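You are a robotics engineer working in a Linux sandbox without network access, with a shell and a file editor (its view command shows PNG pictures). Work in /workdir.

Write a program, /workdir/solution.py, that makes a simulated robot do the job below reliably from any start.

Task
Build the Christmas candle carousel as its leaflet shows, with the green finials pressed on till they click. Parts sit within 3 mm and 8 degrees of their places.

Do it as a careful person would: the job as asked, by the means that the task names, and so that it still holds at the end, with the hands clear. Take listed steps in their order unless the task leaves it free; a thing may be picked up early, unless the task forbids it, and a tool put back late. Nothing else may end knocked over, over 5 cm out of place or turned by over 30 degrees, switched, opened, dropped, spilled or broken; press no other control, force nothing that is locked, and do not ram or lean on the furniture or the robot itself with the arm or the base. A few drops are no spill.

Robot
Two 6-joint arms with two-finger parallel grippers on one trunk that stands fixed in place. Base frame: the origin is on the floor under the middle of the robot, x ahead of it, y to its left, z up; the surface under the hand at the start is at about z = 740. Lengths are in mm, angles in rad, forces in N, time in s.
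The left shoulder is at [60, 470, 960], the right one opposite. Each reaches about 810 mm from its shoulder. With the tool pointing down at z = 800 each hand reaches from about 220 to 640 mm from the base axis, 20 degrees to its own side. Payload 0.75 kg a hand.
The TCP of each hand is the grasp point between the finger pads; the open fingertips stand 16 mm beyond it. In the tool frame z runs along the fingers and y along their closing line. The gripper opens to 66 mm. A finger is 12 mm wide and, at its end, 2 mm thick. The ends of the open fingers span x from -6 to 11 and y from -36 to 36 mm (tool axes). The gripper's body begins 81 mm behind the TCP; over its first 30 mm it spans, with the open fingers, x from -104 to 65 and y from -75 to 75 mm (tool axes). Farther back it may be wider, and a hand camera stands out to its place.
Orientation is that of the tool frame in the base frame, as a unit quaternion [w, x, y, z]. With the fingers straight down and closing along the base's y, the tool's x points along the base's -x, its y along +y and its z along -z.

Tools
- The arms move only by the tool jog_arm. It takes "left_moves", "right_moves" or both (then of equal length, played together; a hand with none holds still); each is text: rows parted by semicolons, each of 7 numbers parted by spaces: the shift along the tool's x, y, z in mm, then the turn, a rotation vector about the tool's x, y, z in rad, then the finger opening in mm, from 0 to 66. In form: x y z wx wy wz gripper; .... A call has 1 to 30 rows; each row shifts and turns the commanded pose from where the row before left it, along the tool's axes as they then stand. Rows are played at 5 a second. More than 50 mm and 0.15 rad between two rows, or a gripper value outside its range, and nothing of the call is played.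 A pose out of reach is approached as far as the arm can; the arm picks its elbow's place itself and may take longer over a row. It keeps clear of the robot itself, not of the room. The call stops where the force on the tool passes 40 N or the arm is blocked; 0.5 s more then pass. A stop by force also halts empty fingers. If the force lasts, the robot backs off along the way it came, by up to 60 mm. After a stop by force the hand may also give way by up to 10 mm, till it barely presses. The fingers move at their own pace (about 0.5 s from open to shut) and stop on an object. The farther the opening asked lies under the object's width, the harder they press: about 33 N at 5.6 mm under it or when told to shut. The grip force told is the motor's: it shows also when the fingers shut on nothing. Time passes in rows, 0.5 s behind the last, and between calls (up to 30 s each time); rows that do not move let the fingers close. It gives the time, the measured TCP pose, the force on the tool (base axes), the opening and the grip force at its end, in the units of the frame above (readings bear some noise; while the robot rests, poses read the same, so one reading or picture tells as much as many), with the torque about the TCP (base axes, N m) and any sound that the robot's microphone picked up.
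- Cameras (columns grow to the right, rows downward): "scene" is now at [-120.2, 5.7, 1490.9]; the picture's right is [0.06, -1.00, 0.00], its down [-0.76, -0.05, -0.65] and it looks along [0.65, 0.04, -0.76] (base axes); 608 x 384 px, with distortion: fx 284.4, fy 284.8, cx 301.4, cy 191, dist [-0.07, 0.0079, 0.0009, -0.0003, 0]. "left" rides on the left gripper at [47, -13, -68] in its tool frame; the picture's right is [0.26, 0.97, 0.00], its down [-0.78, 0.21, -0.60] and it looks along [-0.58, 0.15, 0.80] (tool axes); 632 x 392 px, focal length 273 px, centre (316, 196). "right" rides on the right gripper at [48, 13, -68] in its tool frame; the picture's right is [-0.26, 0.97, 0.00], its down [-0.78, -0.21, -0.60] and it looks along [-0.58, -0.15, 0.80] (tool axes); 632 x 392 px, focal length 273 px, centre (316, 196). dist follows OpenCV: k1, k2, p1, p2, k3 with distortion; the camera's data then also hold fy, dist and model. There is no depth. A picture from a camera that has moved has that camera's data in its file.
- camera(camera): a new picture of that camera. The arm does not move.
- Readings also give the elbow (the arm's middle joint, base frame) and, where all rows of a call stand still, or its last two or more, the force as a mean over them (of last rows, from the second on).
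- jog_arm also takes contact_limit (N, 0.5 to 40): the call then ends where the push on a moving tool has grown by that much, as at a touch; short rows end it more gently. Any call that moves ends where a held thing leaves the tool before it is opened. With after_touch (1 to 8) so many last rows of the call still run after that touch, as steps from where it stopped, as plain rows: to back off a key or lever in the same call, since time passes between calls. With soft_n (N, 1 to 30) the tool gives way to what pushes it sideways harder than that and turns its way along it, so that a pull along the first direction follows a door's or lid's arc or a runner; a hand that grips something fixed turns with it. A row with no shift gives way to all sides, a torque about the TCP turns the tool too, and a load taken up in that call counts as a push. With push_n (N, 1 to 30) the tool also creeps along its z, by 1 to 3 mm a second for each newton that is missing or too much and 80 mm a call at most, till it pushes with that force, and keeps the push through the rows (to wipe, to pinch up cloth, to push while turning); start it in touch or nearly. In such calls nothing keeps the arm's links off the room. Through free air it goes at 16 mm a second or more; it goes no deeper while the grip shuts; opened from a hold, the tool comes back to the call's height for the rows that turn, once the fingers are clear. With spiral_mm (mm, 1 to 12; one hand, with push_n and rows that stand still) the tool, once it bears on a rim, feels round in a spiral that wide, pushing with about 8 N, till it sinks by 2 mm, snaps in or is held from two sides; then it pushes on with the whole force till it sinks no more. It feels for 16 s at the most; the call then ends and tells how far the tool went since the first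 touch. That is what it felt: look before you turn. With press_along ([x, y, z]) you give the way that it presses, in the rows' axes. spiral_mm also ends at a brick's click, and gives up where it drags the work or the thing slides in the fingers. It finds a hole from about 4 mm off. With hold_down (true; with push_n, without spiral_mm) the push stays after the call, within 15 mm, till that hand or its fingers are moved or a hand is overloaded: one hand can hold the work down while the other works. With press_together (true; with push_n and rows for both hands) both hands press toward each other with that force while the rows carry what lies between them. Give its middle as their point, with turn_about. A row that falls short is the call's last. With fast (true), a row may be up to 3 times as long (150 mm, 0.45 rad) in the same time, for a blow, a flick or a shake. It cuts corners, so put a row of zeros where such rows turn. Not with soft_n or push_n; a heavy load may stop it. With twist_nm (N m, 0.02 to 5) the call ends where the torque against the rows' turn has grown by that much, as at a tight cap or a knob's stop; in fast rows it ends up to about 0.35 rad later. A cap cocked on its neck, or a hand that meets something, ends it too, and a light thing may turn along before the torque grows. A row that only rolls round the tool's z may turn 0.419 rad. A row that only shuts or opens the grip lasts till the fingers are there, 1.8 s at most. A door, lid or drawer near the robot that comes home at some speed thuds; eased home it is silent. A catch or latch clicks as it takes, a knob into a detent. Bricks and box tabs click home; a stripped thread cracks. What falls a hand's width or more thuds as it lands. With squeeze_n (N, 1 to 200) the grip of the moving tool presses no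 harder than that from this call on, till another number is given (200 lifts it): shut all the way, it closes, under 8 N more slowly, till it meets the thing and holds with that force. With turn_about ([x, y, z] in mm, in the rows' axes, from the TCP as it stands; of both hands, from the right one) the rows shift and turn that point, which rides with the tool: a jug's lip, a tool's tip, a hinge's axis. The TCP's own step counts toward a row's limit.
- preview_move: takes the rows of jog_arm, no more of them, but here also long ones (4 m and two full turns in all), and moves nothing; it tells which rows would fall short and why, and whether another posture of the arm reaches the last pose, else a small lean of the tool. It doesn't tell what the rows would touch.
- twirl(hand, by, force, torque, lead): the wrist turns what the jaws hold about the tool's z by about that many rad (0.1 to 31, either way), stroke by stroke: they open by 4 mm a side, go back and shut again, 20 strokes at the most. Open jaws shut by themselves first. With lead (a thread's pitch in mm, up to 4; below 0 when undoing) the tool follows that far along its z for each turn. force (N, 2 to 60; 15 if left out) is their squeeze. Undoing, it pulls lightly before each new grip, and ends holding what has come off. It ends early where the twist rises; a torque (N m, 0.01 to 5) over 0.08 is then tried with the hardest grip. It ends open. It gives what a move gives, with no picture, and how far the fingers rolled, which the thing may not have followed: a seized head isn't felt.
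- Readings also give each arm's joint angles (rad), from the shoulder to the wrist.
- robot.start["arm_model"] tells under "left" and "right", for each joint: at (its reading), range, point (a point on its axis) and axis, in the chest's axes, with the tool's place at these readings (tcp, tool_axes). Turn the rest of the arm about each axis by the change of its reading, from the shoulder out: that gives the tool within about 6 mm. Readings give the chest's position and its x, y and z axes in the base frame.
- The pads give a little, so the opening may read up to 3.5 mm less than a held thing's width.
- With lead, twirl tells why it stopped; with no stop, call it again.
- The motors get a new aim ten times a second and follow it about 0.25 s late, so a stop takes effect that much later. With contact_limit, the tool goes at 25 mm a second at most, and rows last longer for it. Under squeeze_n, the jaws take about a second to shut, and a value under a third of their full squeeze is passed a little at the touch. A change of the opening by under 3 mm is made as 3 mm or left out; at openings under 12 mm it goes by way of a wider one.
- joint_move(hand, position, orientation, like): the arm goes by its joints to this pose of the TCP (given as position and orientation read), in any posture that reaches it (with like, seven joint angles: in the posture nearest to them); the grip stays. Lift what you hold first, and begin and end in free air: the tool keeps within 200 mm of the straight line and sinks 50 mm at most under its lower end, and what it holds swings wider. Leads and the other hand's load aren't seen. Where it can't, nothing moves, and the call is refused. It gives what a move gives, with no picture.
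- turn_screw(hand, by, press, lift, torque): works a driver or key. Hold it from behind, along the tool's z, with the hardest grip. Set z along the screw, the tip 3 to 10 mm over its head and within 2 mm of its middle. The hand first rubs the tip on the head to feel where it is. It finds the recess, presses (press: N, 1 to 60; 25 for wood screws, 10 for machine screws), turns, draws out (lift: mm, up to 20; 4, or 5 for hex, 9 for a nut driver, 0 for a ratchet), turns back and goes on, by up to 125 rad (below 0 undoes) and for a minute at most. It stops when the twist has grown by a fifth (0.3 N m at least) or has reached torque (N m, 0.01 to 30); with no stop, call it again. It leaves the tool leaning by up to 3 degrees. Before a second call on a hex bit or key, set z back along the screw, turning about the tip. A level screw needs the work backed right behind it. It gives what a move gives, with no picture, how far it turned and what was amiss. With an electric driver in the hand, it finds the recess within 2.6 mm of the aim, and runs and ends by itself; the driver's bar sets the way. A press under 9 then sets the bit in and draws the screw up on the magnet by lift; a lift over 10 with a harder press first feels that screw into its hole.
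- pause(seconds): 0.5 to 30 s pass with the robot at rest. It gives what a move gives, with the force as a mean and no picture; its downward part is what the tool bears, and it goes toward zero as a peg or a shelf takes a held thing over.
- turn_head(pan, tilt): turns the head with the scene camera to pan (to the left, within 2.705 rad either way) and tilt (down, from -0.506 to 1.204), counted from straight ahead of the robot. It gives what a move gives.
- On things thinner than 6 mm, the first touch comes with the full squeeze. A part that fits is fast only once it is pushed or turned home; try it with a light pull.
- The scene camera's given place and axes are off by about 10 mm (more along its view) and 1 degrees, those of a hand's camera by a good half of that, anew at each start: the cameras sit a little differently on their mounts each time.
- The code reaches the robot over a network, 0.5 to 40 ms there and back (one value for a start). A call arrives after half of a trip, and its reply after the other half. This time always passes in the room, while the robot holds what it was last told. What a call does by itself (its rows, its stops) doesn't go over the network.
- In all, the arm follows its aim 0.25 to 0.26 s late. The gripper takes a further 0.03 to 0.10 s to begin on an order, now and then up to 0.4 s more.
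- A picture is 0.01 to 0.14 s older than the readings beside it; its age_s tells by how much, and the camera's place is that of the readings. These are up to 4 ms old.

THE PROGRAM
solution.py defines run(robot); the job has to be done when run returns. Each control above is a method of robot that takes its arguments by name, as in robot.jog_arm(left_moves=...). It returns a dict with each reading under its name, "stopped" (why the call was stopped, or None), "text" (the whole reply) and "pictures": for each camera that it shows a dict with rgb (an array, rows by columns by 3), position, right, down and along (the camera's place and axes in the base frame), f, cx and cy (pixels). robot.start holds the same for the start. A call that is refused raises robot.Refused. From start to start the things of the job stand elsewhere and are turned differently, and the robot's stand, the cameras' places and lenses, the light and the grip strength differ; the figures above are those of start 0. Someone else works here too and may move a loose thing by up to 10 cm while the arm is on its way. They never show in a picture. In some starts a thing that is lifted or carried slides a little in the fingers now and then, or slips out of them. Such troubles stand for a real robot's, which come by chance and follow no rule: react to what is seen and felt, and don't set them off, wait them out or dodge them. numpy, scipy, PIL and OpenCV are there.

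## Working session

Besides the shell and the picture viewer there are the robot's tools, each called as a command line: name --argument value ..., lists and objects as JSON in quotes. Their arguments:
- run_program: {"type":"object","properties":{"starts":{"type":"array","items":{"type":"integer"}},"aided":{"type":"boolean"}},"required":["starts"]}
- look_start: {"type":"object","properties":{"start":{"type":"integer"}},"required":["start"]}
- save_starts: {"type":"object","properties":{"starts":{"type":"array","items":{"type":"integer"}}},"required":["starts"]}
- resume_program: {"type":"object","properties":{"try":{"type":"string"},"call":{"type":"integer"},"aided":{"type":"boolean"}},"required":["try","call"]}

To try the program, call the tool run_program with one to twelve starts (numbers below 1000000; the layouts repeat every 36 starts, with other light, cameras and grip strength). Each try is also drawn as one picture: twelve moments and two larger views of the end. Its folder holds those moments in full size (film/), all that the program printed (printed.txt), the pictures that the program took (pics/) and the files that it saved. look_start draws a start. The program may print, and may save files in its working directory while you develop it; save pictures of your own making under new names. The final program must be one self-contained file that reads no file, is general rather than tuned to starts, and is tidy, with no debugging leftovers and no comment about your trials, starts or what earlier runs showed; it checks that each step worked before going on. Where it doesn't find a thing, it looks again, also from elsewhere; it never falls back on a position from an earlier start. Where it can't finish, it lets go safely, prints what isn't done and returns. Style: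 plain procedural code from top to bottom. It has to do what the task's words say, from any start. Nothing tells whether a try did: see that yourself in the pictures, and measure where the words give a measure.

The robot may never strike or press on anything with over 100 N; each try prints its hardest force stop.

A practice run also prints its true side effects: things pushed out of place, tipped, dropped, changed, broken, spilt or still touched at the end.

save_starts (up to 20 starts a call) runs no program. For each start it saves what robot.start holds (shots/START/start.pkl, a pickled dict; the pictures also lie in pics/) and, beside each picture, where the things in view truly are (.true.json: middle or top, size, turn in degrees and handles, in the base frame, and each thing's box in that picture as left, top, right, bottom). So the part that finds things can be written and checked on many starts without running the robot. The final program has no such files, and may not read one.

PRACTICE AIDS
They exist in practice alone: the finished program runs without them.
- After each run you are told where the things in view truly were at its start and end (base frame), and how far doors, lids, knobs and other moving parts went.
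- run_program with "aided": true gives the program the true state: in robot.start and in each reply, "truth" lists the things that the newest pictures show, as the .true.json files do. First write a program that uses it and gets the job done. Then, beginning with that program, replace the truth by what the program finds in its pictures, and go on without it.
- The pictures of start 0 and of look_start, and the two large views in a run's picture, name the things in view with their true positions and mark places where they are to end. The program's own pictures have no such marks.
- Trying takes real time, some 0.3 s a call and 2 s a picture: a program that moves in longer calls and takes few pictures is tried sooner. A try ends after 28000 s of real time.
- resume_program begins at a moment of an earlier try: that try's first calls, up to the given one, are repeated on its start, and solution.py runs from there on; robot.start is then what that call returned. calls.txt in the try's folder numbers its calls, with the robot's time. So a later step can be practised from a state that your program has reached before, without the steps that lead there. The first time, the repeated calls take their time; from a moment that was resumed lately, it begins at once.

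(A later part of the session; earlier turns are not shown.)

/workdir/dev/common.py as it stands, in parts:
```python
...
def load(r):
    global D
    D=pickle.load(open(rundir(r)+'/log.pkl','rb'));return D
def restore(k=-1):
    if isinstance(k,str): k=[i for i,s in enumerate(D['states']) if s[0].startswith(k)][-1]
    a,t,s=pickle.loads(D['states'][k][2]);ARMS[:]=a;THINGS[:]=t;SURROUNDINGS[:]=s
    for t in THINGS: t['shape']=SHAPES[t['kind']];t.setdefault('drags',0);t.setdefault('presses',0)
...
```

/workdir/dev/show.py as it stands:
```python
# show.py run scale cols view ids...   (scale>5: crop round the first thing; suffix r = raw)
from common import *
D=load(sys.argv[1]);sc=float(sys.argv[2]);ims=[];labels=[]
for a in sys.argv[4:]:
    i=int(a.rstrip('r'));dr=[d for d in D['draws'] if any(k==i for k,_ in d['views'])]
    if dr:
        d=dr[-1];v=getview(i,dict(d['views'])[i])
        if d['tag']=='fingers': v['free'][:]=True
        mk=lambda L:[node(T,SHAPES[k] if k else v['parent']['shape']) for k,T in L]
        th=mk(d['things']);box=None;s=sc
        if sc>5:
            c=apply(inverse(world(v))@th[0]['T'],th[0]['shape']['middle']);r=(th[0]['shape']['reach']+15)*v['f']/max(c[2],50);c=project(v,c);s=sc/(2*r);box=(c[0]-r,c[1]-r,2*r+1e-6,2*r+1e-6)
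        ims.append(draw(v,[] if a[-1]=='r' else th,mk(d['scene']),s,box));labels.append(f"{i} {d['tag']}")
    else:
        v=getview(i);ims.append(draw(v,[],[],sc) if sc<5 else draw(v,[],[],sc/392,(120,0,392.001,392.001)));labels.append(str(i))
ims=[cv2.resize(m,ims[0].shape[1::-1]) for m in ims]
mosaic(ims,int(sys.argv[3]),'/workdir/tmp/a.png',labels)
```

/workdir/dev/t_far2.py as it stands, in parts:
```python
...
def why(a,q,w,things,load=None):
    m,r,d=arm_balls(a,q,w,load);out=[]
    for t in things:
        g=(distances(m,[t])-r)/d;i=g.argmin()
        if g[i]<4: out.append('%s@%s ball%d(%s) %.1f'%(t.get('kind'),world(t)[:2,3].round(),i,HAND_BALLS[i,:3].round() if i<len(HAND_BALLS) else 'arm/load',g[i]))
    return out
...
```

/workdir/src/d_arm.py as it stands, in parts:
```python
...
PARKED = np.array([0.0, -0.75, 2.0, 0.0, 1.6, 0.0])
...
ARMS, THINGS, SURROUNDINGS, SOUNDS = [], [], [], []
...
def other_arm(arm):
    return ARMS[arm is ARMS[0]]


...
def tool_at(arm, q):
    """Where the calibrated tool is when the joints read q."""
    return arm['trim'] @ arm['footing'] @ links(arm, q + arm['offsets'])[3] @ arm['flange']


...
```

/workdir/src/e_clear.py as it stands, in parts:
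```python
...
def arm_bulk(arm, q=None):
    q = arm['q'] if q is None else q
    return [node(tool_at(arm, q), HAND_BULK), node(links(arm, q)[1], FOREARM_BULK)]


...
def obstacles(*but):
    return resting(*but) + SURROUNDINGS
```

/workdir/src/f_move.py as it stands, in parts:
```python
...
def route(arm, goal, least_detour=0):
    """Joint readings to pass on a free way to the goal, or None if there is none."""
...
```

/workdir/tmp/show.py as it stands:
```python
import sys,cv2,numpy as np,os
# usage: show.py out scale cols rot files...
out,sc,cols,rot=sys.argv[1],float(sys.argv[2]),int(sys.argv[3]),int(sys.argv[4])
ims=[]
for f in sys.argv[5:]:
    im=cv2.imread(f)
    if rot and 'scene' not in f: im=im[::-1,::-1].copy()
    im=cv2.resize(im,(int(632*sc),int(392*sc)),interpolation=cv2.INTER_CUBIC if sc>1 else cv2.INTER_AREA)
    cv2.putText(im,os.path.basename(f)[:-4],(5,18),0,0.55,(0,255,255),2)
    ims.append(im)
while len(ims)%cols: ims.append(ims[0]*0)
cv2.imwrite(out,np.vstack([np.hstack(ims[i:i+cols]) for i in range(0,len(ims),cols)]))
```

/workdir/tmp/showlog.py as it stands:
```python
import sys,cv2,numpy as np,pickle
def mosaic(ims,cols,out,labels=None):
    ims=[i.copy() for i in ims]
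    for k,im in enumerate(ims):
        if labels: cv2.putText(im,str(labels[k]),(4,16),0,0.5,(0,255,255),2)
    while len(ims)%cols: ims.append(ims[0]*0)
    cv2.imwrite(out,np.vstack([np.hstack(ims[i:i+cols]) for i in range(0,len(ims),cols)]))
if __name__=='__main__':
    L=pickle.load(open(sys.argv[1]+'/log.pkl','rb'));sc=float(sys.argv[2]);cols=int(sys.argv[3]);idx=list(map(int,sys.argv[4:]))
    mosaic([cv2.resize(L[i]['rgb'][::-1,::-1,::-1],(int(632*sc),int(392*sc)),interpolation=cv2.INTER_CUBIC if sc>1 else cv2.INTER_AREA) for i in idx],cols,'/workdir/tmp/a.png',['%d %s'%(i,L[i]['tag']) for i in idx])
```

run_program --starts '[124,125,126,127,128,129,130,131,132,133,134,135]'

```text
start 124: the program ran to its end; ended at 1264 s after 1046 calls; force stops 0; side effects: none; picture: runs/027_start124/film.png
truly, at the start (base frame, mm): turned pillar middle [586.0, 386.0, 811.0], turned -90.0 degrees; carousel candle middle [532.0, 386.0, 782.0], turned -90.0 degrees; turned pillar middle [586.0, 332.0, 811.0], turned -90.0 degrees; carousel candle middle [532.0, 332.0, 782.0], turned -90.0 degrees; turned pillar middle [586.0, 278.0, 811.0], turned -90.0 degrees; carousel candle middle [532.0, 278.0, 782.0], turned -90.0 degrees; turned pillar middle [586.0, 224.0, 811.0], turned -90.0 degrees; carousel candle middle [532.0, 224.0, 782.0], turned -90.0 degrees; carol singer middle [431.0, 249.0, 783.0], turned 3.0 degrees; carol singer middle [478.0, 305.0, 783.0], turned -90.0 degrees; carol singer middle [444.0, 293.0, 783.0], turned -173.0 degrees; carousel platform middle [575.0, -159.0, 831.0], turned -87.0 degrees; red top cross middle [371.0, -199.0, 769.0], turned -110.0 degrees; wooden rotor middle [574.0, -313.0, 776.0], turned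 180.0 degrees; green finial middle [351.0, 371.0, 748.0], turned 127.0 degrees; green finial middle [401.0, 220.0, 766.0], turned 74.0 degrees
truly, at the end (base frame, mm): turned pillar middle [431.0, 79.0, 826.0], turned -125.0 degrees; carousel candle middle [460.0, 137.0, 796.0], turned -101.0 degrees; turned pillar middle [524.0, 128.0, 826.0], turned -147.0 degrees; carousel candle middle [422.0, 17.0, 796.0], turned -93.0 degrees; turned pillar middle [479.0, -13.0, 826.0], turned -107.0 degrees; carousel candle middle [580.0, 99.0, 796.0], turned 138.0 degrees; turned pillar middle [571.0, 35.0, 826.0], turned 144.0 degrees; carousel candle middle [542.0, -22.0, 796.0], turned -9.0 degrees; carol singer middle [500.0, 26.0, 805.0], turned -33.0 degrees; carol singer middle [474.0, 73.0, 805.0], turned -164.0 degrees; carol singer middle [528.0, 72.0, 805.0], turned 48.0 degrees; carousel platform middle [501.0, 57.0, 846.0], turned -1.0 degrees; red top cross middle [501.0, 57.0, 884.0], turned 118.0 degrees; wooden rotor middle [500.0, 57.0, 933.0], turned -77.0 degrees; green finial middle [524.0, 128.0, 894.0], turned 53.0 degrees; green finial middle [479.0, -13.0, 894.0], turned 174.0 degrees
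[c1046 v292] END calls 1046 robot s 1264.20 real 1969.77 cpu 177.78

start 125: the program ran to its end; ended at 1349 s after 1102 calls; force stops 0; side effects: none; picture: runs/027_start125/film.png
truly, at the start (base frame, mm): turned pillar middle [486.0, 336.0, 811.0], turned -90.0 degrees; carousel candle middle [432.0, 336.0, 782.0], turned -90.0 degrees; turned pillar middle [486.0, 282.0, 811.0], turned -90.0 degrees; carousel candle middle [432.0, 282.0, 782.0], turned -90.0 degrees; turned pillar middle [486.0, 228.0, 811.0], turned -90.0 degrees; carousel candle middle [432.0, 228.0, 782.0], turned -90.0 degrees; turned pillar middle [486.0, 174.0, 811.0], turned -90.0 degrees; carousel candle middle [432.0, 174.0, 782.0], turned -90.0 degrees; carol singer middle [388.0, 276.0, 783.0], turned 58.0 degrees; carol singer middle [265.0, 163.0, 749.0], turned -98.0 degrees; carol singer middle [379.0, 219.0, 783.0], turned -157.0 degrees; carousel platform middle [482.0, -199.0, 831.0], turned -85.0 degrees; red top cross middle [315.0, -234.0, 769.0], turned -85.0 degrees; wooden rotor middle [472.0, -382.0, 777.0], turned 6.0 degrees; green finial middle [296.0, 404.0, 748.0], turned 86.0 degrees; green finial middle [411.0, 119.0, 754.0], turned -109.0 degrees
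truly, at the end (base frame, mm): turned pillar middle [341.0, 3.0, 826.0], turned -107.0 degrees; carousel candle middle [370.0, 60.0, 796.0], turned -101.0 degrees; turned pillar middle [433.0, 51.0, 826.0], turned -154.0 degrees; carousel candle middle [332.0, -60.0, 796.0], turned -18.0 degrees; turned pillar middle [389.0, -89.0, 826.0], turned -153.0 degrees; carousel candle middle [490.0, 22.0, 797.0], turned 96.0 degrees; turned pillar middle [481.0, -40.0, 826.0], turned 119.0 degrees; carousel candle middle [453.0, -97.0, 796.0], turned 57.0 degrees; carol singer middle [393.0, -44.0, 805.0], turned 5.0 degrees; carol singer middle [397.0, 9.0, 805.0], turned -32.0 degrees; carol singer middle [442.0, -21.0, 805.0], turned 17.0 degrees; carousel platform middle [411.0, -19.0, 846.0], turned -34.0 degrees; red top cross middle [411.0, -19.0, 884.0], turned -152.0 degrees; wooden rotor middle [411.0, -18.0, 933.0], turned 71.0 degrees; green finial middle [433.0, 51.0, 894.0], turned 43.0 degrees; green finial middle [341.0, 3.0, 894.0], turned 35.0 degrees
[c1102 v308] END calls 1102 robot s 1348.70 real 2165.97 cpu 182.97

start 126: the program ran to its end; ended at 1319 s after 1084 calls; force stops 0; side effects: none; picture: runs/027_start126/film.png
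truly, at the start (base frame, mm): turned pillar middle [587.0, 427.0, 811.0], turned -96.0 degrees; carousel candle middle [534.0, 433.0, 782.0], turned -96.0 degrees; turned pillar middle [582.0, 373.0, 811.0], turned -96.0 degrees; carousel candle middle [528.0, 379.0, 782.0], turned -96.0 degrees; turned pillar middle [577.0, 320.0, 811.0], turned -96.0 degrees; carousel candle middle [523.0, 325.0, 782.0], turned -96.0 degrees; turned pillar middle [571.0, 266.0, 811.0], turned -96.0 degrees; carousel candle middle [517.0, 271.0, 782.0], turned -96.0 degrees; carol singer middle [403.0, 317.0, 783.0], turned 82.0 degrees; carol singer middle [492.0, 502.0, 749.0], turned -171.0 degrees; carol singer middle [445.0, 305.0, 783.0], turned -50.0 degrees; carousel platform middle [581.0, -114.0, 831.0], turned -84.0 degrees; red top cross middle [384.0, -137.0, 769.0], turned 13.0 degrees; wooden rotor middle [560.0, -255.0, 776.0], turned -84.0 degrees; green finial middle [353.0, 474.0, 748.0], turned 93.0 degrees; green finial middle [475.0, 364.0, 766.0], turned 42.0 degrees
truly, at the end (base frame, mm): turned pillar middle [429.0, 136.0, 826.0], turned -131.0 degrees; carousel candle middle [460.0, 191.0, 796.0], turned -155.0 degrees; turned pillar middle [523.0, 180.0, 826.0], turned -141.0 degrees; carousel candle middle [419.0, 72.0, 796.0], turned -58.0 degrees; turned pillar middle [474.0, 42.0, 826.0], turned -109.0 degrees; carousel candle middle [578.0, 149.0, 796.0], turned 121.0 degrees; turned pillar middle [568.0, 86.0, 826.0], turned 128.0 degrees; carousel candle middle [537.0, 31.0, 796.0], turned -6.0 degrees; carol singer middle [526.0, 124.0, 805.0], turned -106.0 degrees; carol singer middle [474.0, 128.0, 805.0], turned 25.0 degrees; carol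 singer middle [496.0, 80.0, 805.0], turned -108.0 degrees; carousel platform middle [499.0, 111.0, 846.0], turned -125.0 degrees; red top cross middle [498.0, 111.0, 884.0], turned 25.0 degrees; wooden rotor middle [499.0, 111.0, 933.0], turned 25.0 degrees; green finial middle [523.0, 180.0, 894.0], turned 87.0 degrees; green finial middle [474.0, 41.0, 894.0], turned 174.0 degrees
[c1084 v289] END calls 1084 robot s 1318.80 real 2072.21 cpu 172.10

start 127: the program ran to its end; ended at 1512 s after 1215 calls; force stops 0; side effects: none; picture: runs/027_start127/film.png
truly, at the start (base frame, mm): turned pillar middle [567.0, 271.0, 811.0], turned -94.0 degrees; carousel candle middle [513.0, 274.0, 782.0], turned -94.0 degrees; turned pillar middle [564.0, 217.0, 811.0], turned -94.0 degrees; carousel candle middle [510.0, 221.0, 782.0], turned -94.0 degrees; turned pillar middle [560.0, 163.0, 811.0], turned -94.0 degrees; carousel candle middle [506.0, 167.0, 782.0], turned -94.0 degrees; turned pillar middle [557.0, 109.0, 811.0], turned -94.0 degrees; carousel candle middle [503.0, 113.0, 782.0], turned -94.0 degrees; carol singer middle [426.0, 177.0, 783.0], turned 82.0 degrees; carol singer middle [594.0, 106.0, 765.0], turned 151.0 degrees; carol singer middle [404.0, 215.0, 783.0], turned 155.0 degrees; carousel platform middle [555.0, -239.0, 831.0], turned -86.0 degrees; red top cross middle [374.0, -332.0, 769.0], turned -21.0 degrees; wooden rotor middle [557.0, -441.0, 776.0], turned 8.0 degrees; green finial middle [303.0, 353.0, 748.0], turned 154.0 degrees; green finial middle [434.0, 101.0, 766.0], turned 81.0 degrees
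truly, at the end (base frame, mm): turned pillar middle [380.0, -15.0, 826.0], turned -132.0 degrees; carousel candle middle [411.0, 40.0, 796.0], turned -147.0 degrees; turned pillar middle [474.0, 29.0, 826.0], turned -155.0 degrees; carousel candle middle [369.0, -78.0, 796.0], turned -105.0 degrees; turned pillar middle [425.0, -109.0, 826.0], turned -151.0 degrees; carousel candle middle [530.0, -3.0, 796.0], turned 146.0 degrees; turned pillar middle [519.0, -65.0, 826.0], turned -83.0 degrees; carousel candle middle [487.0, -121.0, 796.0], turned 50.0 degrees; carol singer middle [480.0, -45.0, 805.0], turned -92.0 degrees; carol singer middle [438.0, -11.0, 805.0], turned 136.0 degrees; carol singer middle [430.0, -64.0, 805.0], turned 56.0 degrees; carousel platform middle [449.0, -40.0, 846.0], turned -40.0 degrees; red top cross middle [449.0, -40.0, 884.0], turned -65.0 degrees; wooden rotor middle [449.0, -40.0, 933.0], turned 66.0 degrees; green finial middle [425.0, -109.0, 894.0], turned -177.0 degrees; green finial middle [519.0, -65.0, 894.0], turned 5.0 degrees
[c1215 v338] END calls 1215 robot s 1512.00 real 2426.23 cpu 229.37

start 128: the program ran to its end; ended at 1387 s after 1107 calls; force stops 0; side effects: none; picture: runs/027_start128/film.png
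truly, at the start (base frame, mm): turned pillar middle [525.0, 436.0, 811.0], turned -91.0 degrees; carousel candle middle [471.0, 436.0, 782.0], turned -91.0 degrees; turned pillar middle [524.0, 382.0, 811.0], turned -91.0 degrees; carousel candle middle [470.0, 382.0, 782.0], turned -91.0 degrees; turned pillar middle [523.0, 328.0, 811.0], turned -91.0 degrees; carousel candle middle [469.0, 328.0, 782.0], turned -91.0 degrees; turned pillar middle [522.0, 274.0, 811.0], turned -91.0 degrees; carousel candle middle [468.0, 274.0, 782.0], turned -91.0 degrees; carol singer middle [591.0, 323.0, 749.0], turned 93.0 degrees; carol singer middle [298.0, 280.0, 749.0], turned 101.0 degrees; carol singer middle [446.0, 224.0, 749.0], turned 130.0 degrees; carousel platform middle [558.0, -112.0, 831.0], turned -96.0 degrees; red top cross middle [355.0, -98.0, 769.0], turned -166.0 degrees; wooden rotor middle [508.0, -245.0, 776.0], turned -96.0 degrees; green finial middle [294.0, 472.0, 748.0], turned -88.0 degrees; green finial middle [400.0, 311.0, 766.0], turned -89.0 degrees
truly, at the end (base frame, mm): turned pillar middle [394.0, 113.0, 826.0], turned -114.0 degrees; carousel candle middle [426.0, 169.0, 796.0], turned -171.0 degrees; turned pillar middle [488.0, 157.0, 826.0], turned -145.0 degrees; carousel candle middle [382.0, 50.0, 796.0], turned -31.0 degrees; turned pillar middle [437.0, 19.0, 826.0], turned -109.0 degrees; carousel candle middle [543.0, 125.0, 796.0], turned 85.0 degrees; turned pillar middle [532.0, 63.0, 826.0], turned -163.0 degrees; carousel candle middle [499.0, 7.0, 796.0], turned -1.0 degrees; carol singer middle [436.0, 105.0, 805.0], turned -20.0 degrees; carol singer middle [490.0, 103.0, 805.0], turned -161.0 degrees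; carol singer middle [461.0, 57.0, 805.0], turned -79.0 degrees; carousel platform middle [463.0, 88.0, 846.0], turned -122.0 degrees; red top cross middle [463.0, 88.0, 884.0], turned -155.0 degrees; wooden rotor middle [463.0, 88.0, 933.0], turned 28.0 degrees; green finial middle [437.0, 19.0, 894.0], turned -138.0 degrees; green finial middle [532.0, 63.0, 894.0], turned 87.0 degrees
[c1107 v296] END calls 1107 robot s 1387.10 real 2125.64 cpu 181.71

start 129: the program ran to its end; ended at 1302 s after 1060 calls; force stops 0; side effects: none; picture: runs/027_start129/film.png
truly, at the start (base frame, mm): turned pillar middle [586.0, 386.0, 811.0], turned -90.0 degrees; carousel candle middle [532.0, 386.0, 782.0], turned -90.0 degrees; turned pillar middle [586.0, 332.0, 811.0], turned -90.0 degrees; carousel candle middle [532.0, 332.0, 782.0], turned -90.0 degrees; turned pillar middle [586.0, 278.0, 811.0], turned -90.0 degrees; carousel candle middle [532.0, 278.0, 782.0], turned -90.0 degrees; turned pillar middle [586.0, 224.0, 811.0], turned -90.0 degrees; carousel candle middle [532.0, 224.0, 782.0], turned -90.0 degrees; carol singer middle [485.0, 316.0, 783.0], turned -77.0 degrees; carol singer middle [525.0, 423.0, 765.0], turned 62.0 degrees; carol singer middle [465.0, 276.0, 783.0], turned -94.0 degrees; carousel platform middle [589.0, -130.0, 831.0], turned -82.0 degrees; red top cross middle [423.0, -173.0, 769.0], turned -82.0 degrees; wooden rotor middle [627.0, -320.0, 776.0], turned -165.0 degrees; green finial middle [343.0, 406.0, 748.0], turned 134.0 degrees; green finial middle [445.0, 224.0, 766.0], turned 35.0 degrees
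truly, at the end (base frame, mm): turned pillar middle [430.0, 76.0, 827.0], turned -126.0 degrees; carousel candle middle [461.0, 131.0, 796.0], turned -171.0 degrees; turned pillar middle [524.0, 121.0, 826.0], turned -140.0 degrees; carousel candle middle [418.0, 13.0, 796.0], turned -95.0 degrees; turned pillar middle [473.0, -18.0, 826.0], turned -117.0 degrees; carousel candle middle [579.0, 89.0, 796.0], turned 130.0 degrees; turned pillar middle [568.0, 26.0, 827.0], turned 139.0 degrees; carousel candle middle [537.0, -29.0, 796.0], turned -29.0 degrees; carol singer middle [527.0, 64.0, 805.0], turned 136.0 degrees; carol singer middle [473.0, 69.0, 805.0], turned 55.0 degrees; carol singer middle [495.0, 21.0, 805.0], turned -152.0 degrees; carousel platform middle [499.0, 51.0, 846.0], turned -126.0 degrees; red top cross middle [499.0, 51.0, 884.0], turned 25.0 degrees; wooden rotor middle [499.0, 51.0, 933.0], turned -66.0 degrees; green finial middle [524.0, 121.0, 894.0], turned 52.0 degrees; green finial middle [473.0, -18.0, 894.0], turned 173.0 degrees
[c1060 v292] END calls 1060 robot s 1302.30 real 2072.20 cpu 178.53

start 130: the program ran to its end; ended at 258 s after 199 calls; force stops 0; side effects: none; picture: runs/027_start130/film.png
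truly, at the start (base frame, mm): turned pillar middle [501.0, 382.0, 811.0], turned -90.0 degrees; carousel candle middle [447.0, 382.0, 782.0], turned -90.0 degrees; turned pillar middle [501.0, 328.0, 811.0], turned -90.0 degrees; carousel candle middle [447.0, 328.0, 782.0], turned -90.0 degrees; turned pillar middle [501.0, 274.0, 811.0], turned -90.0 degrees; carousel candle middle [447.0, 274.0, 782.0], turned -90.0 degrees; turned pillar middle [501.0, 220.0, 811.0], turned -90.0 degrees; carousel candle middle [447.0, 220.0, 782.0], turned -90.0 degrees; carol singer middle [401.0, 376.0, 783.0], turned -122.0 degrees; carol singer middle [402.0, 202.0, 783.0], turned 33.0 degrees; carol singer middle [466.0, 441.0, 749.0], turned 172.0 degrees; carousel platform middle [504.0, -134.0, 831.0], turned -85.0 degrees; red top cross middle [306.0, -157.0, 769.0], turned -2.0 degrees; wooden rotor middle [491.0, -339.0, 776.0], turned 88.0 degrees; green finial middle [271.0, 414.0, 748.0], turned 126.0 degrees; green finial middle [320.0, 316.0, 766.0], turned 171.0 degrees
truly, at the end (base frame, mm): turned pillar middle [501.0, 382.0, 811.0], turned -90.0 degrees; carousel candle middle [447.0, 382.0, 782.0], turned -90.0 degrees; turned pillar middle [501.0, 328.0, 811.0], turned -90.0 degrees; carousel candle middle [447.0, 328.0, 782.0], turned -90.0 degrees; turned pillar middle [501.0, 274.0, 811.0], turned -90.0 degrees; carousel candle middle [447.0, 274.0, 782.0], turned -90.0 degrees; turned pillar middle [501.0, 220.0, 811.0], turned -90.0 degrees; carousel candle middle [447.0, 220.0, 782.0], turned -90.0 degrees; carol singer middle [401.0, 376.0, 783.0], turned -122.0 degrees; carol singer middle [402.0, 202.0, 783.0], turned 33.0 degrees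; carol singer middle [466.0, 441.0, 749.0], turned 172.0 degrees; carousel platform middle [504.0, -134.0, 831.0], turned -85.0 degrees; red top cross middle [306.0, -157.0, 769.0], turned -2.0 degrees; wooden rotor middle [491.0, -339.0, 776.0], turned 88.0 degrees; green finial middle [271.0, 414.0, 748.0], turned 126.0 degrees; green finial middle [320.0, 316.0, 766.0], turned 171.0 degrees
Stopped because there is no free way for the left arm.
Not done: platform, 0 of 1 in place.
Not done: singer, 0 of 3 in place.
Not done: pillar, 0 of 4 in place.
Not done: cross, 0 of 1 in place.
Not done: finial, 0 of 4 in place.
Not done: candle, 0 of 4 in place.
Not done: rotor, 0 of 1 in place.
[c199 v52] END calls 199 robot s 257.60 real 441.07 cpu 55.12

start 131: the program ran to its end; ended at 1166 s after 946 calls; force stops 0; side effects: none; picture: runs/027_start131/film.png
truly, at the start (base frame, mm): turned pillar middle [541.0, 286.0, 811.0], turned -90.0 degrees; carousel candle middle [487.0, 286.0, 782.0], turned -90.0 degrees; turned pillar middle [541.0, 232.0, 811.0], turned -90.0 degrees; carousel candle middle [487.0, 232.0, 782.0], turned -90.0 degrees; turned pillar middle [542.0, 178.0, 811.0], turned -90.0 degrees; carousel candle middle [488.0, 178.0, 782.0], turned -90.0 degrees; turned pillar middle [542.0, 124.0, 811.0], turned -90.0 degrees; carousel candle middle [488.0, 124.0, 782.0], turned -90.0 degrees; carol singer middle [574.0, 278.0, 766.0], turned 103.0 degrees; carol singer middle [316.0, 155.0, 749.0], turned -103.0 degrees; carol singer middle [384.0, 257.0, 783.0], turned 3.0 degrees; carousel platform middle [535.0, -270.0, 831.0], turned -86.0 degrees; red top cross middle [367.0, -303.0, 769.0], turned -86.0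 degrees; wooden rotor middle [510.0, -411.0, 776.0], turned -86.0 degrees; green finial middle [292.0, 306.0, 748.0], turned -175.0 degrees; green finial middle [360.0, 200.0, 766.0], turned -167.0 degrees
truly, at the end (base frame, mm): turned pillar middle [379.0, -16.0, 826.0], turned -124.0 degrees; carousel candle middle [410.0, 39.0, 796.0], turned -79.0 degrees; turned pillar middle [473.0, 29.0, 826.0], turned -155.0 degrees; carousel candle middle [368.0, -79.0, 796.0], turned -10.0 degrees; turned pillar middle [424.0, -110.0, 826.0], turned -149.0 degrees; carousel candle middle [528.0, -2.0, 796.0], turned 138.0 degrees; turned pillar middle [517.0, -66.0, 826.0], turned 165.0 degrees; carousel candle middle [487.0, -121.0, 796.0], turned -23.0 degrees; carol singer middle [431.0, -66.0, 805.0], turned -95.0 degrees; carol singer middle [435.0, -13.0, 805.0], turned 107.0 degrees; carol singer middle [479.0, -43.0, 805.0], turned 4.0 degrees; carousel platform middle [449.0, -41.0, 846.0], turned -34.0 degrees; red top cross middle [449.0, -41.0, 884.0], turned 26.0 degrees; wooden rotor middle [449.0, -41.0, 933.0], turned -19.0 degrees; green finial middle [473.0, 29.0, 894.0], turned 53.0 degrees; green finial middle [424.0, -110.0, 894.0], turned 152.0 degrees
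[c946 v259] END calls 946 robot s 1166.20 real 1829.57 cpu 162.37

start 132: the program ran to its end; ended at 1171 s after 929 calls; force stops 0; side effects: none; picture: runs/027_start132/film.png
truly, at the start (base frame, mm): turned pillar middle [539.0, 383.0, 811.0], turned -92.0 degrees; carousel candle middle [485.0, 384.0, 782.0], turned -92.0 degrees; turned pillar middle [537.0, 329.0, 811.0], turned -92.0 degrees; carousel candle middle [483.0, 330.0, 782.0], turned -92.0 degrees; turned pillar middle [536.0, 275.0, 811.0], turned -92.0 degrees; carousel candle middle [482.0, 276.0, 782.0], turned -92.0 degrees; turned pillar middle [534.0, 221.0, 811.0], turned -92.0 degrees; carousel candle middle [480.0, 222.0, 782.0], turned -92.0 degrees; carol singer middle [430.0, 359.0, 783.0], turned -92.0 degrees; carol singer middle [309.0, 234.0, 749.0], turned -103.0 degrees; carol singer middle [443.0, 410.0, 783.0], turned 177.0 degrees; carousel platform middle [556.0, -157.0, 831.0], turned -95.0 degrees; red top cross middle [349.0, -149.0, 769.0], turned -116.0 degrees; wooden rotor middle [474.0, -350.0, 776.0], turned 96.0 degrees; green finial middle [317.0, 342.0, 748.0], turned -2.0 degrees; green finial middle [421.0, 275.0, 766.0], turned -16.0 degrees
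truly, at the end (base frame, mm): turned pillar middle [379.0, 77.0, 826.0], turned -149.0 degrees; carousel candle middle [408.0, 134.0, 797.0], turned -160.0 degrees; turned pillar middle [471.0, 125.0, 827.0], turned -146.0 degrees; carousel candle middle [370.0, 13.0, 796.0], turned -55.0 degrees; turned pillar middle [428.0, -15.0, 827.0], turned -110.0 degrees; carousel candle middle [528.0, 96.0, 796.0], turned 94.0 degrees; turned pillar middle [520.0, 34.0, 826.0], turned 158.0 degrees; carousel candle middle [491.0, -23.0, 796.0], turned 28.0 degrees; carol singer middle [448.0, 25.0, 805.0], turned -130.0 degrees; carol singer middle [423.0, 73.0, 805.0], turned 44.0 degrees; carol singer middle [477.0, 70.0, 805.0], turned 6.0 degrees; carousel platform middle [450.0, 56.0, 846.0], turned -123.0 degrees; red top cross middle [449.0, 55.0, 884.0], turned -62.0 degrees; wooden rotor middle [474.0, -350.0, 776.0], turned 96.0 degrees; green finial middle [379.0, 77.0, 894.0], turned 116.0 degrees; green finial middle [428.0, -15.0, 894.0], turned 169.0 degrees
Stopped because there is no free way for the right arm.
Not done: candle, 3 of 4 in place.
Not done: rotor, 0 of 1 in place.
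[c929 v250] END calls 929 robot s 1170.80 real 1880.56 cpu 160.30

start 133: the program ran to its end; ended at 1323 s after 1095 calls; force stops 0; side effects: none; picture: runs/027_start133/film.png
truly, at the start (base frame, mm): turned pillar middle [636.0, 386.0, 811.0], turned -90.0 degrees; carousel candle middle [582.0, 386.0, 782.0], turned -90.0 degrees; turned pillar middle [636.0, 332.0, 811.0], turned -90.0 degrees; carousel candle middle [582.0, 332.0, 782.0], turned -90.0 degrees; turned pillar middle [636.0, 278.0, 811.0], turned -90.0 degrees; carousel candle middle [582.0, 278.0, 782.0], turned -90.0 degrees; turned pillar middle [636.0, 224.0, 811.0], turned -90.0 degrees; carousel candle middle [582.0, 224.0, 782.0], turned -90.0 degrees; carol singer middle [513.0, 296.0, 783.0], turned 141.0 degrees; carol singer middle [592.0, 446.0, 749.0], turned -2.0 degrees; carol singer middle [475.0, 168.0, 749.0], turned -169.0 degrees; carousel platform middle [646.0, -134.0, 831.0], turned -81.0 degrees; red top cross middle [482.0, -181.0, 769.0], turned -81.0 degrees; wooden rotor middle [634.0, -275.0, 776.0], turned -81.0 degrees; green finial middle [513.0, 430.0, 748.0], turned 54.0 degrees; green finial middle [482.0, 242.0, 766.0], turned -26.0 degrees
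truly, at the end (base frame, mm): turned pillar middle [477.0, 70.0, 826.0], turned -120.0 degrees; carousel candle middle [505.0, 127.0, 796.0], turned -144.0 degrees; turned pillar middle [569.0, 119.0, 826.0], turned -139.0 degrees; carousel candle middle [469.0, 7.0, 796.0], turned -70.0 degrees; turned pillar middle [526.0, -22.0, 826.0], turned -121.0 degrees; carousel candle middle [626.0, 89.0, 796.0], turned 141.0 degrees; turned pillar middle [618.0, 26.0, 826.0], turned 157.0 degrees; carousel candle middle [589.0, -31.0, 796.0], turned 8.0 degrees; carol singer middle [547.0, 17.0, 805.0], turned 76.0 degrees; carol singer middle [521.0, 65.0, 805.0], turned -3.0 degrees; carol singer middle [575.0, 63.0, 805.0], turned 118.0 degrees; carousel platform middle [548.0, 49.0, 846.0], turned -122.0 degrees; red top cross middle [548.0, 49.0, 884.0], turned 28.0 degrees; wooden rotor middle [548.0, 49.0, 933.0], turned -17.0 degrees; green finial middle [477.0, 70.0, 894.0], turned -119.0 degrees; green finial middle [526.0, -22.0, 894.0], turned 169.0 degrees
[c1095 v297] END calls 1095 robot s 1322.80 real 2059.48 cpu 151.56

start 134: the program ran to its end; ended at 1390 s after 1141 calls; force stops 0; side effects: none; picture: runs/027_start134/film.png
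truly, at the start (base frame, mm): turned pillar middle [486.0, 336.0, 811.0], turned -90.0 degrees; carousel candle middle [432.0, 336.0, 782.0], turned -90.0 degrees; turned pillar middle [486.0, 282.0, 811.0], turned -90.0 degrees; carousel candle middle [432.0, 282.0, 782.0], turned -90.0 degrees; turned pillar middle [486.0, 228.0, 811.0], turned -90.0 degrees; carousel candle middle [432.0, 228.0, 782.0], turned -90.0 degrees; turned pillar middle [486.0, 174.0, 811.0], turned -90.0 degrees; carousel candle middle [432.0, 174.0, 782.0], turned -90.0 degrees; carol singer middle [360.0, 116.0, 749.0], turned 165.0 degrees; carol singer middle [391.0, 328.0, 783.0], turned 55.0 degrees; carol singer middle [363.0, 178.0, 783.0], turned 145.0 degrees; carousel platform middle [494.0, -210.0, 831.0], turned -91.0 degrees; red top cross middle [324.0, -227.0, 769.0], turned -91.0 degrees; wooden rotor middle [458.0, -347.0, 776.0], turned -91.0 degrees; green finial middle [265.0, 353.0, 748.0], turned 126.0 degrees; green finial middle [460.0, 132.0, 748.0], turned -127.0 degrees
truly, at the end (base frame, mm): turned pillar middle [340.0, 3.0, 826.0], turned -138.0 degrees; carousel candle middle [369.0, 60.0, 796.0], turned -93.0 degrees; turned pillar middle [432.0, 51.0, 826.0], turned -159.0 degrees; carousel candle middle [331.0, -60.0, 796.0], turned -2.0 degrees; turned pillar middle [388.0, -89.0, 826.0], turned -120.0 degrees; carousel candle middle [489.0, 22.0, 796.0], turned -40.0 degrees; turned pillar middle [480.0, -41.0, 826.0], turned 105.0 degrees; carousel candle middle [451.0, -98.0, 796.0], turned 65.0 degrees; carol singer middle [394.0, 8.0, 805.0], turned -146.0 degrees; carol singer middle [395.0, -46.0, 805.0], turned -1.0 degrees; carol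 singer middle [441.0, -18.0, 805.0], turned -32.0 degrees; carousel platform middle [410.0, -19.0, 846.0], turned -29.0 degrees; red top cross middle [410.0, -19.0, 884.0], turned -153.0 degrees; wooden rotor middle [410.0, -19.0, 933.0], turned -14.0 degrees; green finial middle [340.0, 3.0, 894.0], turned 114.0 degrees; green finial middle [480.0, -41.0, 894.0], turned 90.0 degrees
[c1141 v307] END calls 1141 robot s 1390.40 real 2141.63 cpu 161.03

start 135: the program ran to its end; ended at 1389 s after 1099 calls; force stops 0; side effects: none; picture: runs/027_start135/film.png
truly, at the start (base frame, mm): turned pillar middle [486.0, 336.0, 811.0], turned -90.0 degrees; carousel candle middle [432.0, 336.0, 782.0], turned -90.0 degrees; turned pillar middle [486.0, 282.0, 811.0], turned -90.0 degrees; carousel candle middle [432.0, 282.0, 782.0], turned -90.0 degrees; turned pillar middle [486.0, 228.0, 811.0], turned -90.0 degrees; carousel candle middle [432.0, 228.0, 782.0], turned -90.0 degrees; turned pillar middle [486.0, 174.0, 811.0], turned -90.0 degrees; carousel candle middle [432.0, 174.0, 782.0], turned -90.0 degrees; carol singer middle [467.0, 401.0, 749.0], turned -175.0 degrees; carol singer middle [322.0, 213.0, 783.0], turned 65.0 degrees; carol singer middle [402.0, 404.0, 749.0], turned 176.0 degrees; carousel platform middle [489.0, -208.0, 831.0], turned -90.0 degrees; red top cross middle [295.0, -240.0, 769.0], turned 95.0 degrees; wooden rotor middle [455.0, -346.0, 776.0], turned -90.0 degrees; green finial middle [273.0, 373.0, 748.0], turned 53.0 degrees; green finial middle [324.0, 282.0, 770.0], turned -90.0 degrees
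truly, at the end (base frame, mm): turned pillar middle [466.0, -13.0, 826.0], turned -52.0 degrees; carousel candle middle [354.0, 87.0, 796.0], turned -158.0 degrees; turned pillar middle [325.0, 30.0, 826.0], turned -148.0 degrees; carousel candle middle [317.0, -33.0, 796.0], turned -62.0 degrees; turned pillar middle [417.0, 79.0, 826.0], turned -152.0 degrees; carousel candle middle [474.0, 50.0, 796.0], turned 139.0 degrees; turned pillar middle [374.0, -62.0, 826.0], turned -117.0 degrees; carousel candle middle [437.0, -70.0, 796.0], turned 28.0 degrees; carol singer middle [381.0, 37.0, 805.0], turned -62.0 degrees; carol singer middle [426.0, 7.0, 805.0], turned -137.0 degrees; carol singer middle [378.0, -17.0, 805.0], turned 147.0 degrees; carousel platform middle [395.0, 9.0, 846.0], turned -34.0 degrees; red top cross middle [396.0, 9.0, 884.0], turned 27.0 degrees; wooden rotor middle [395.0, 9.0, 933.0], turned -19.0 degrees; green finial middle [325.0, 30.0, 894.0], turned 94.0 degrees; green finial middle [466.0, -13.0, 894.0], turned -38.0 degrees
[c1099 v312] END calls 1099 robot s 1389.10 real 2196.76 cpu 230.47
```

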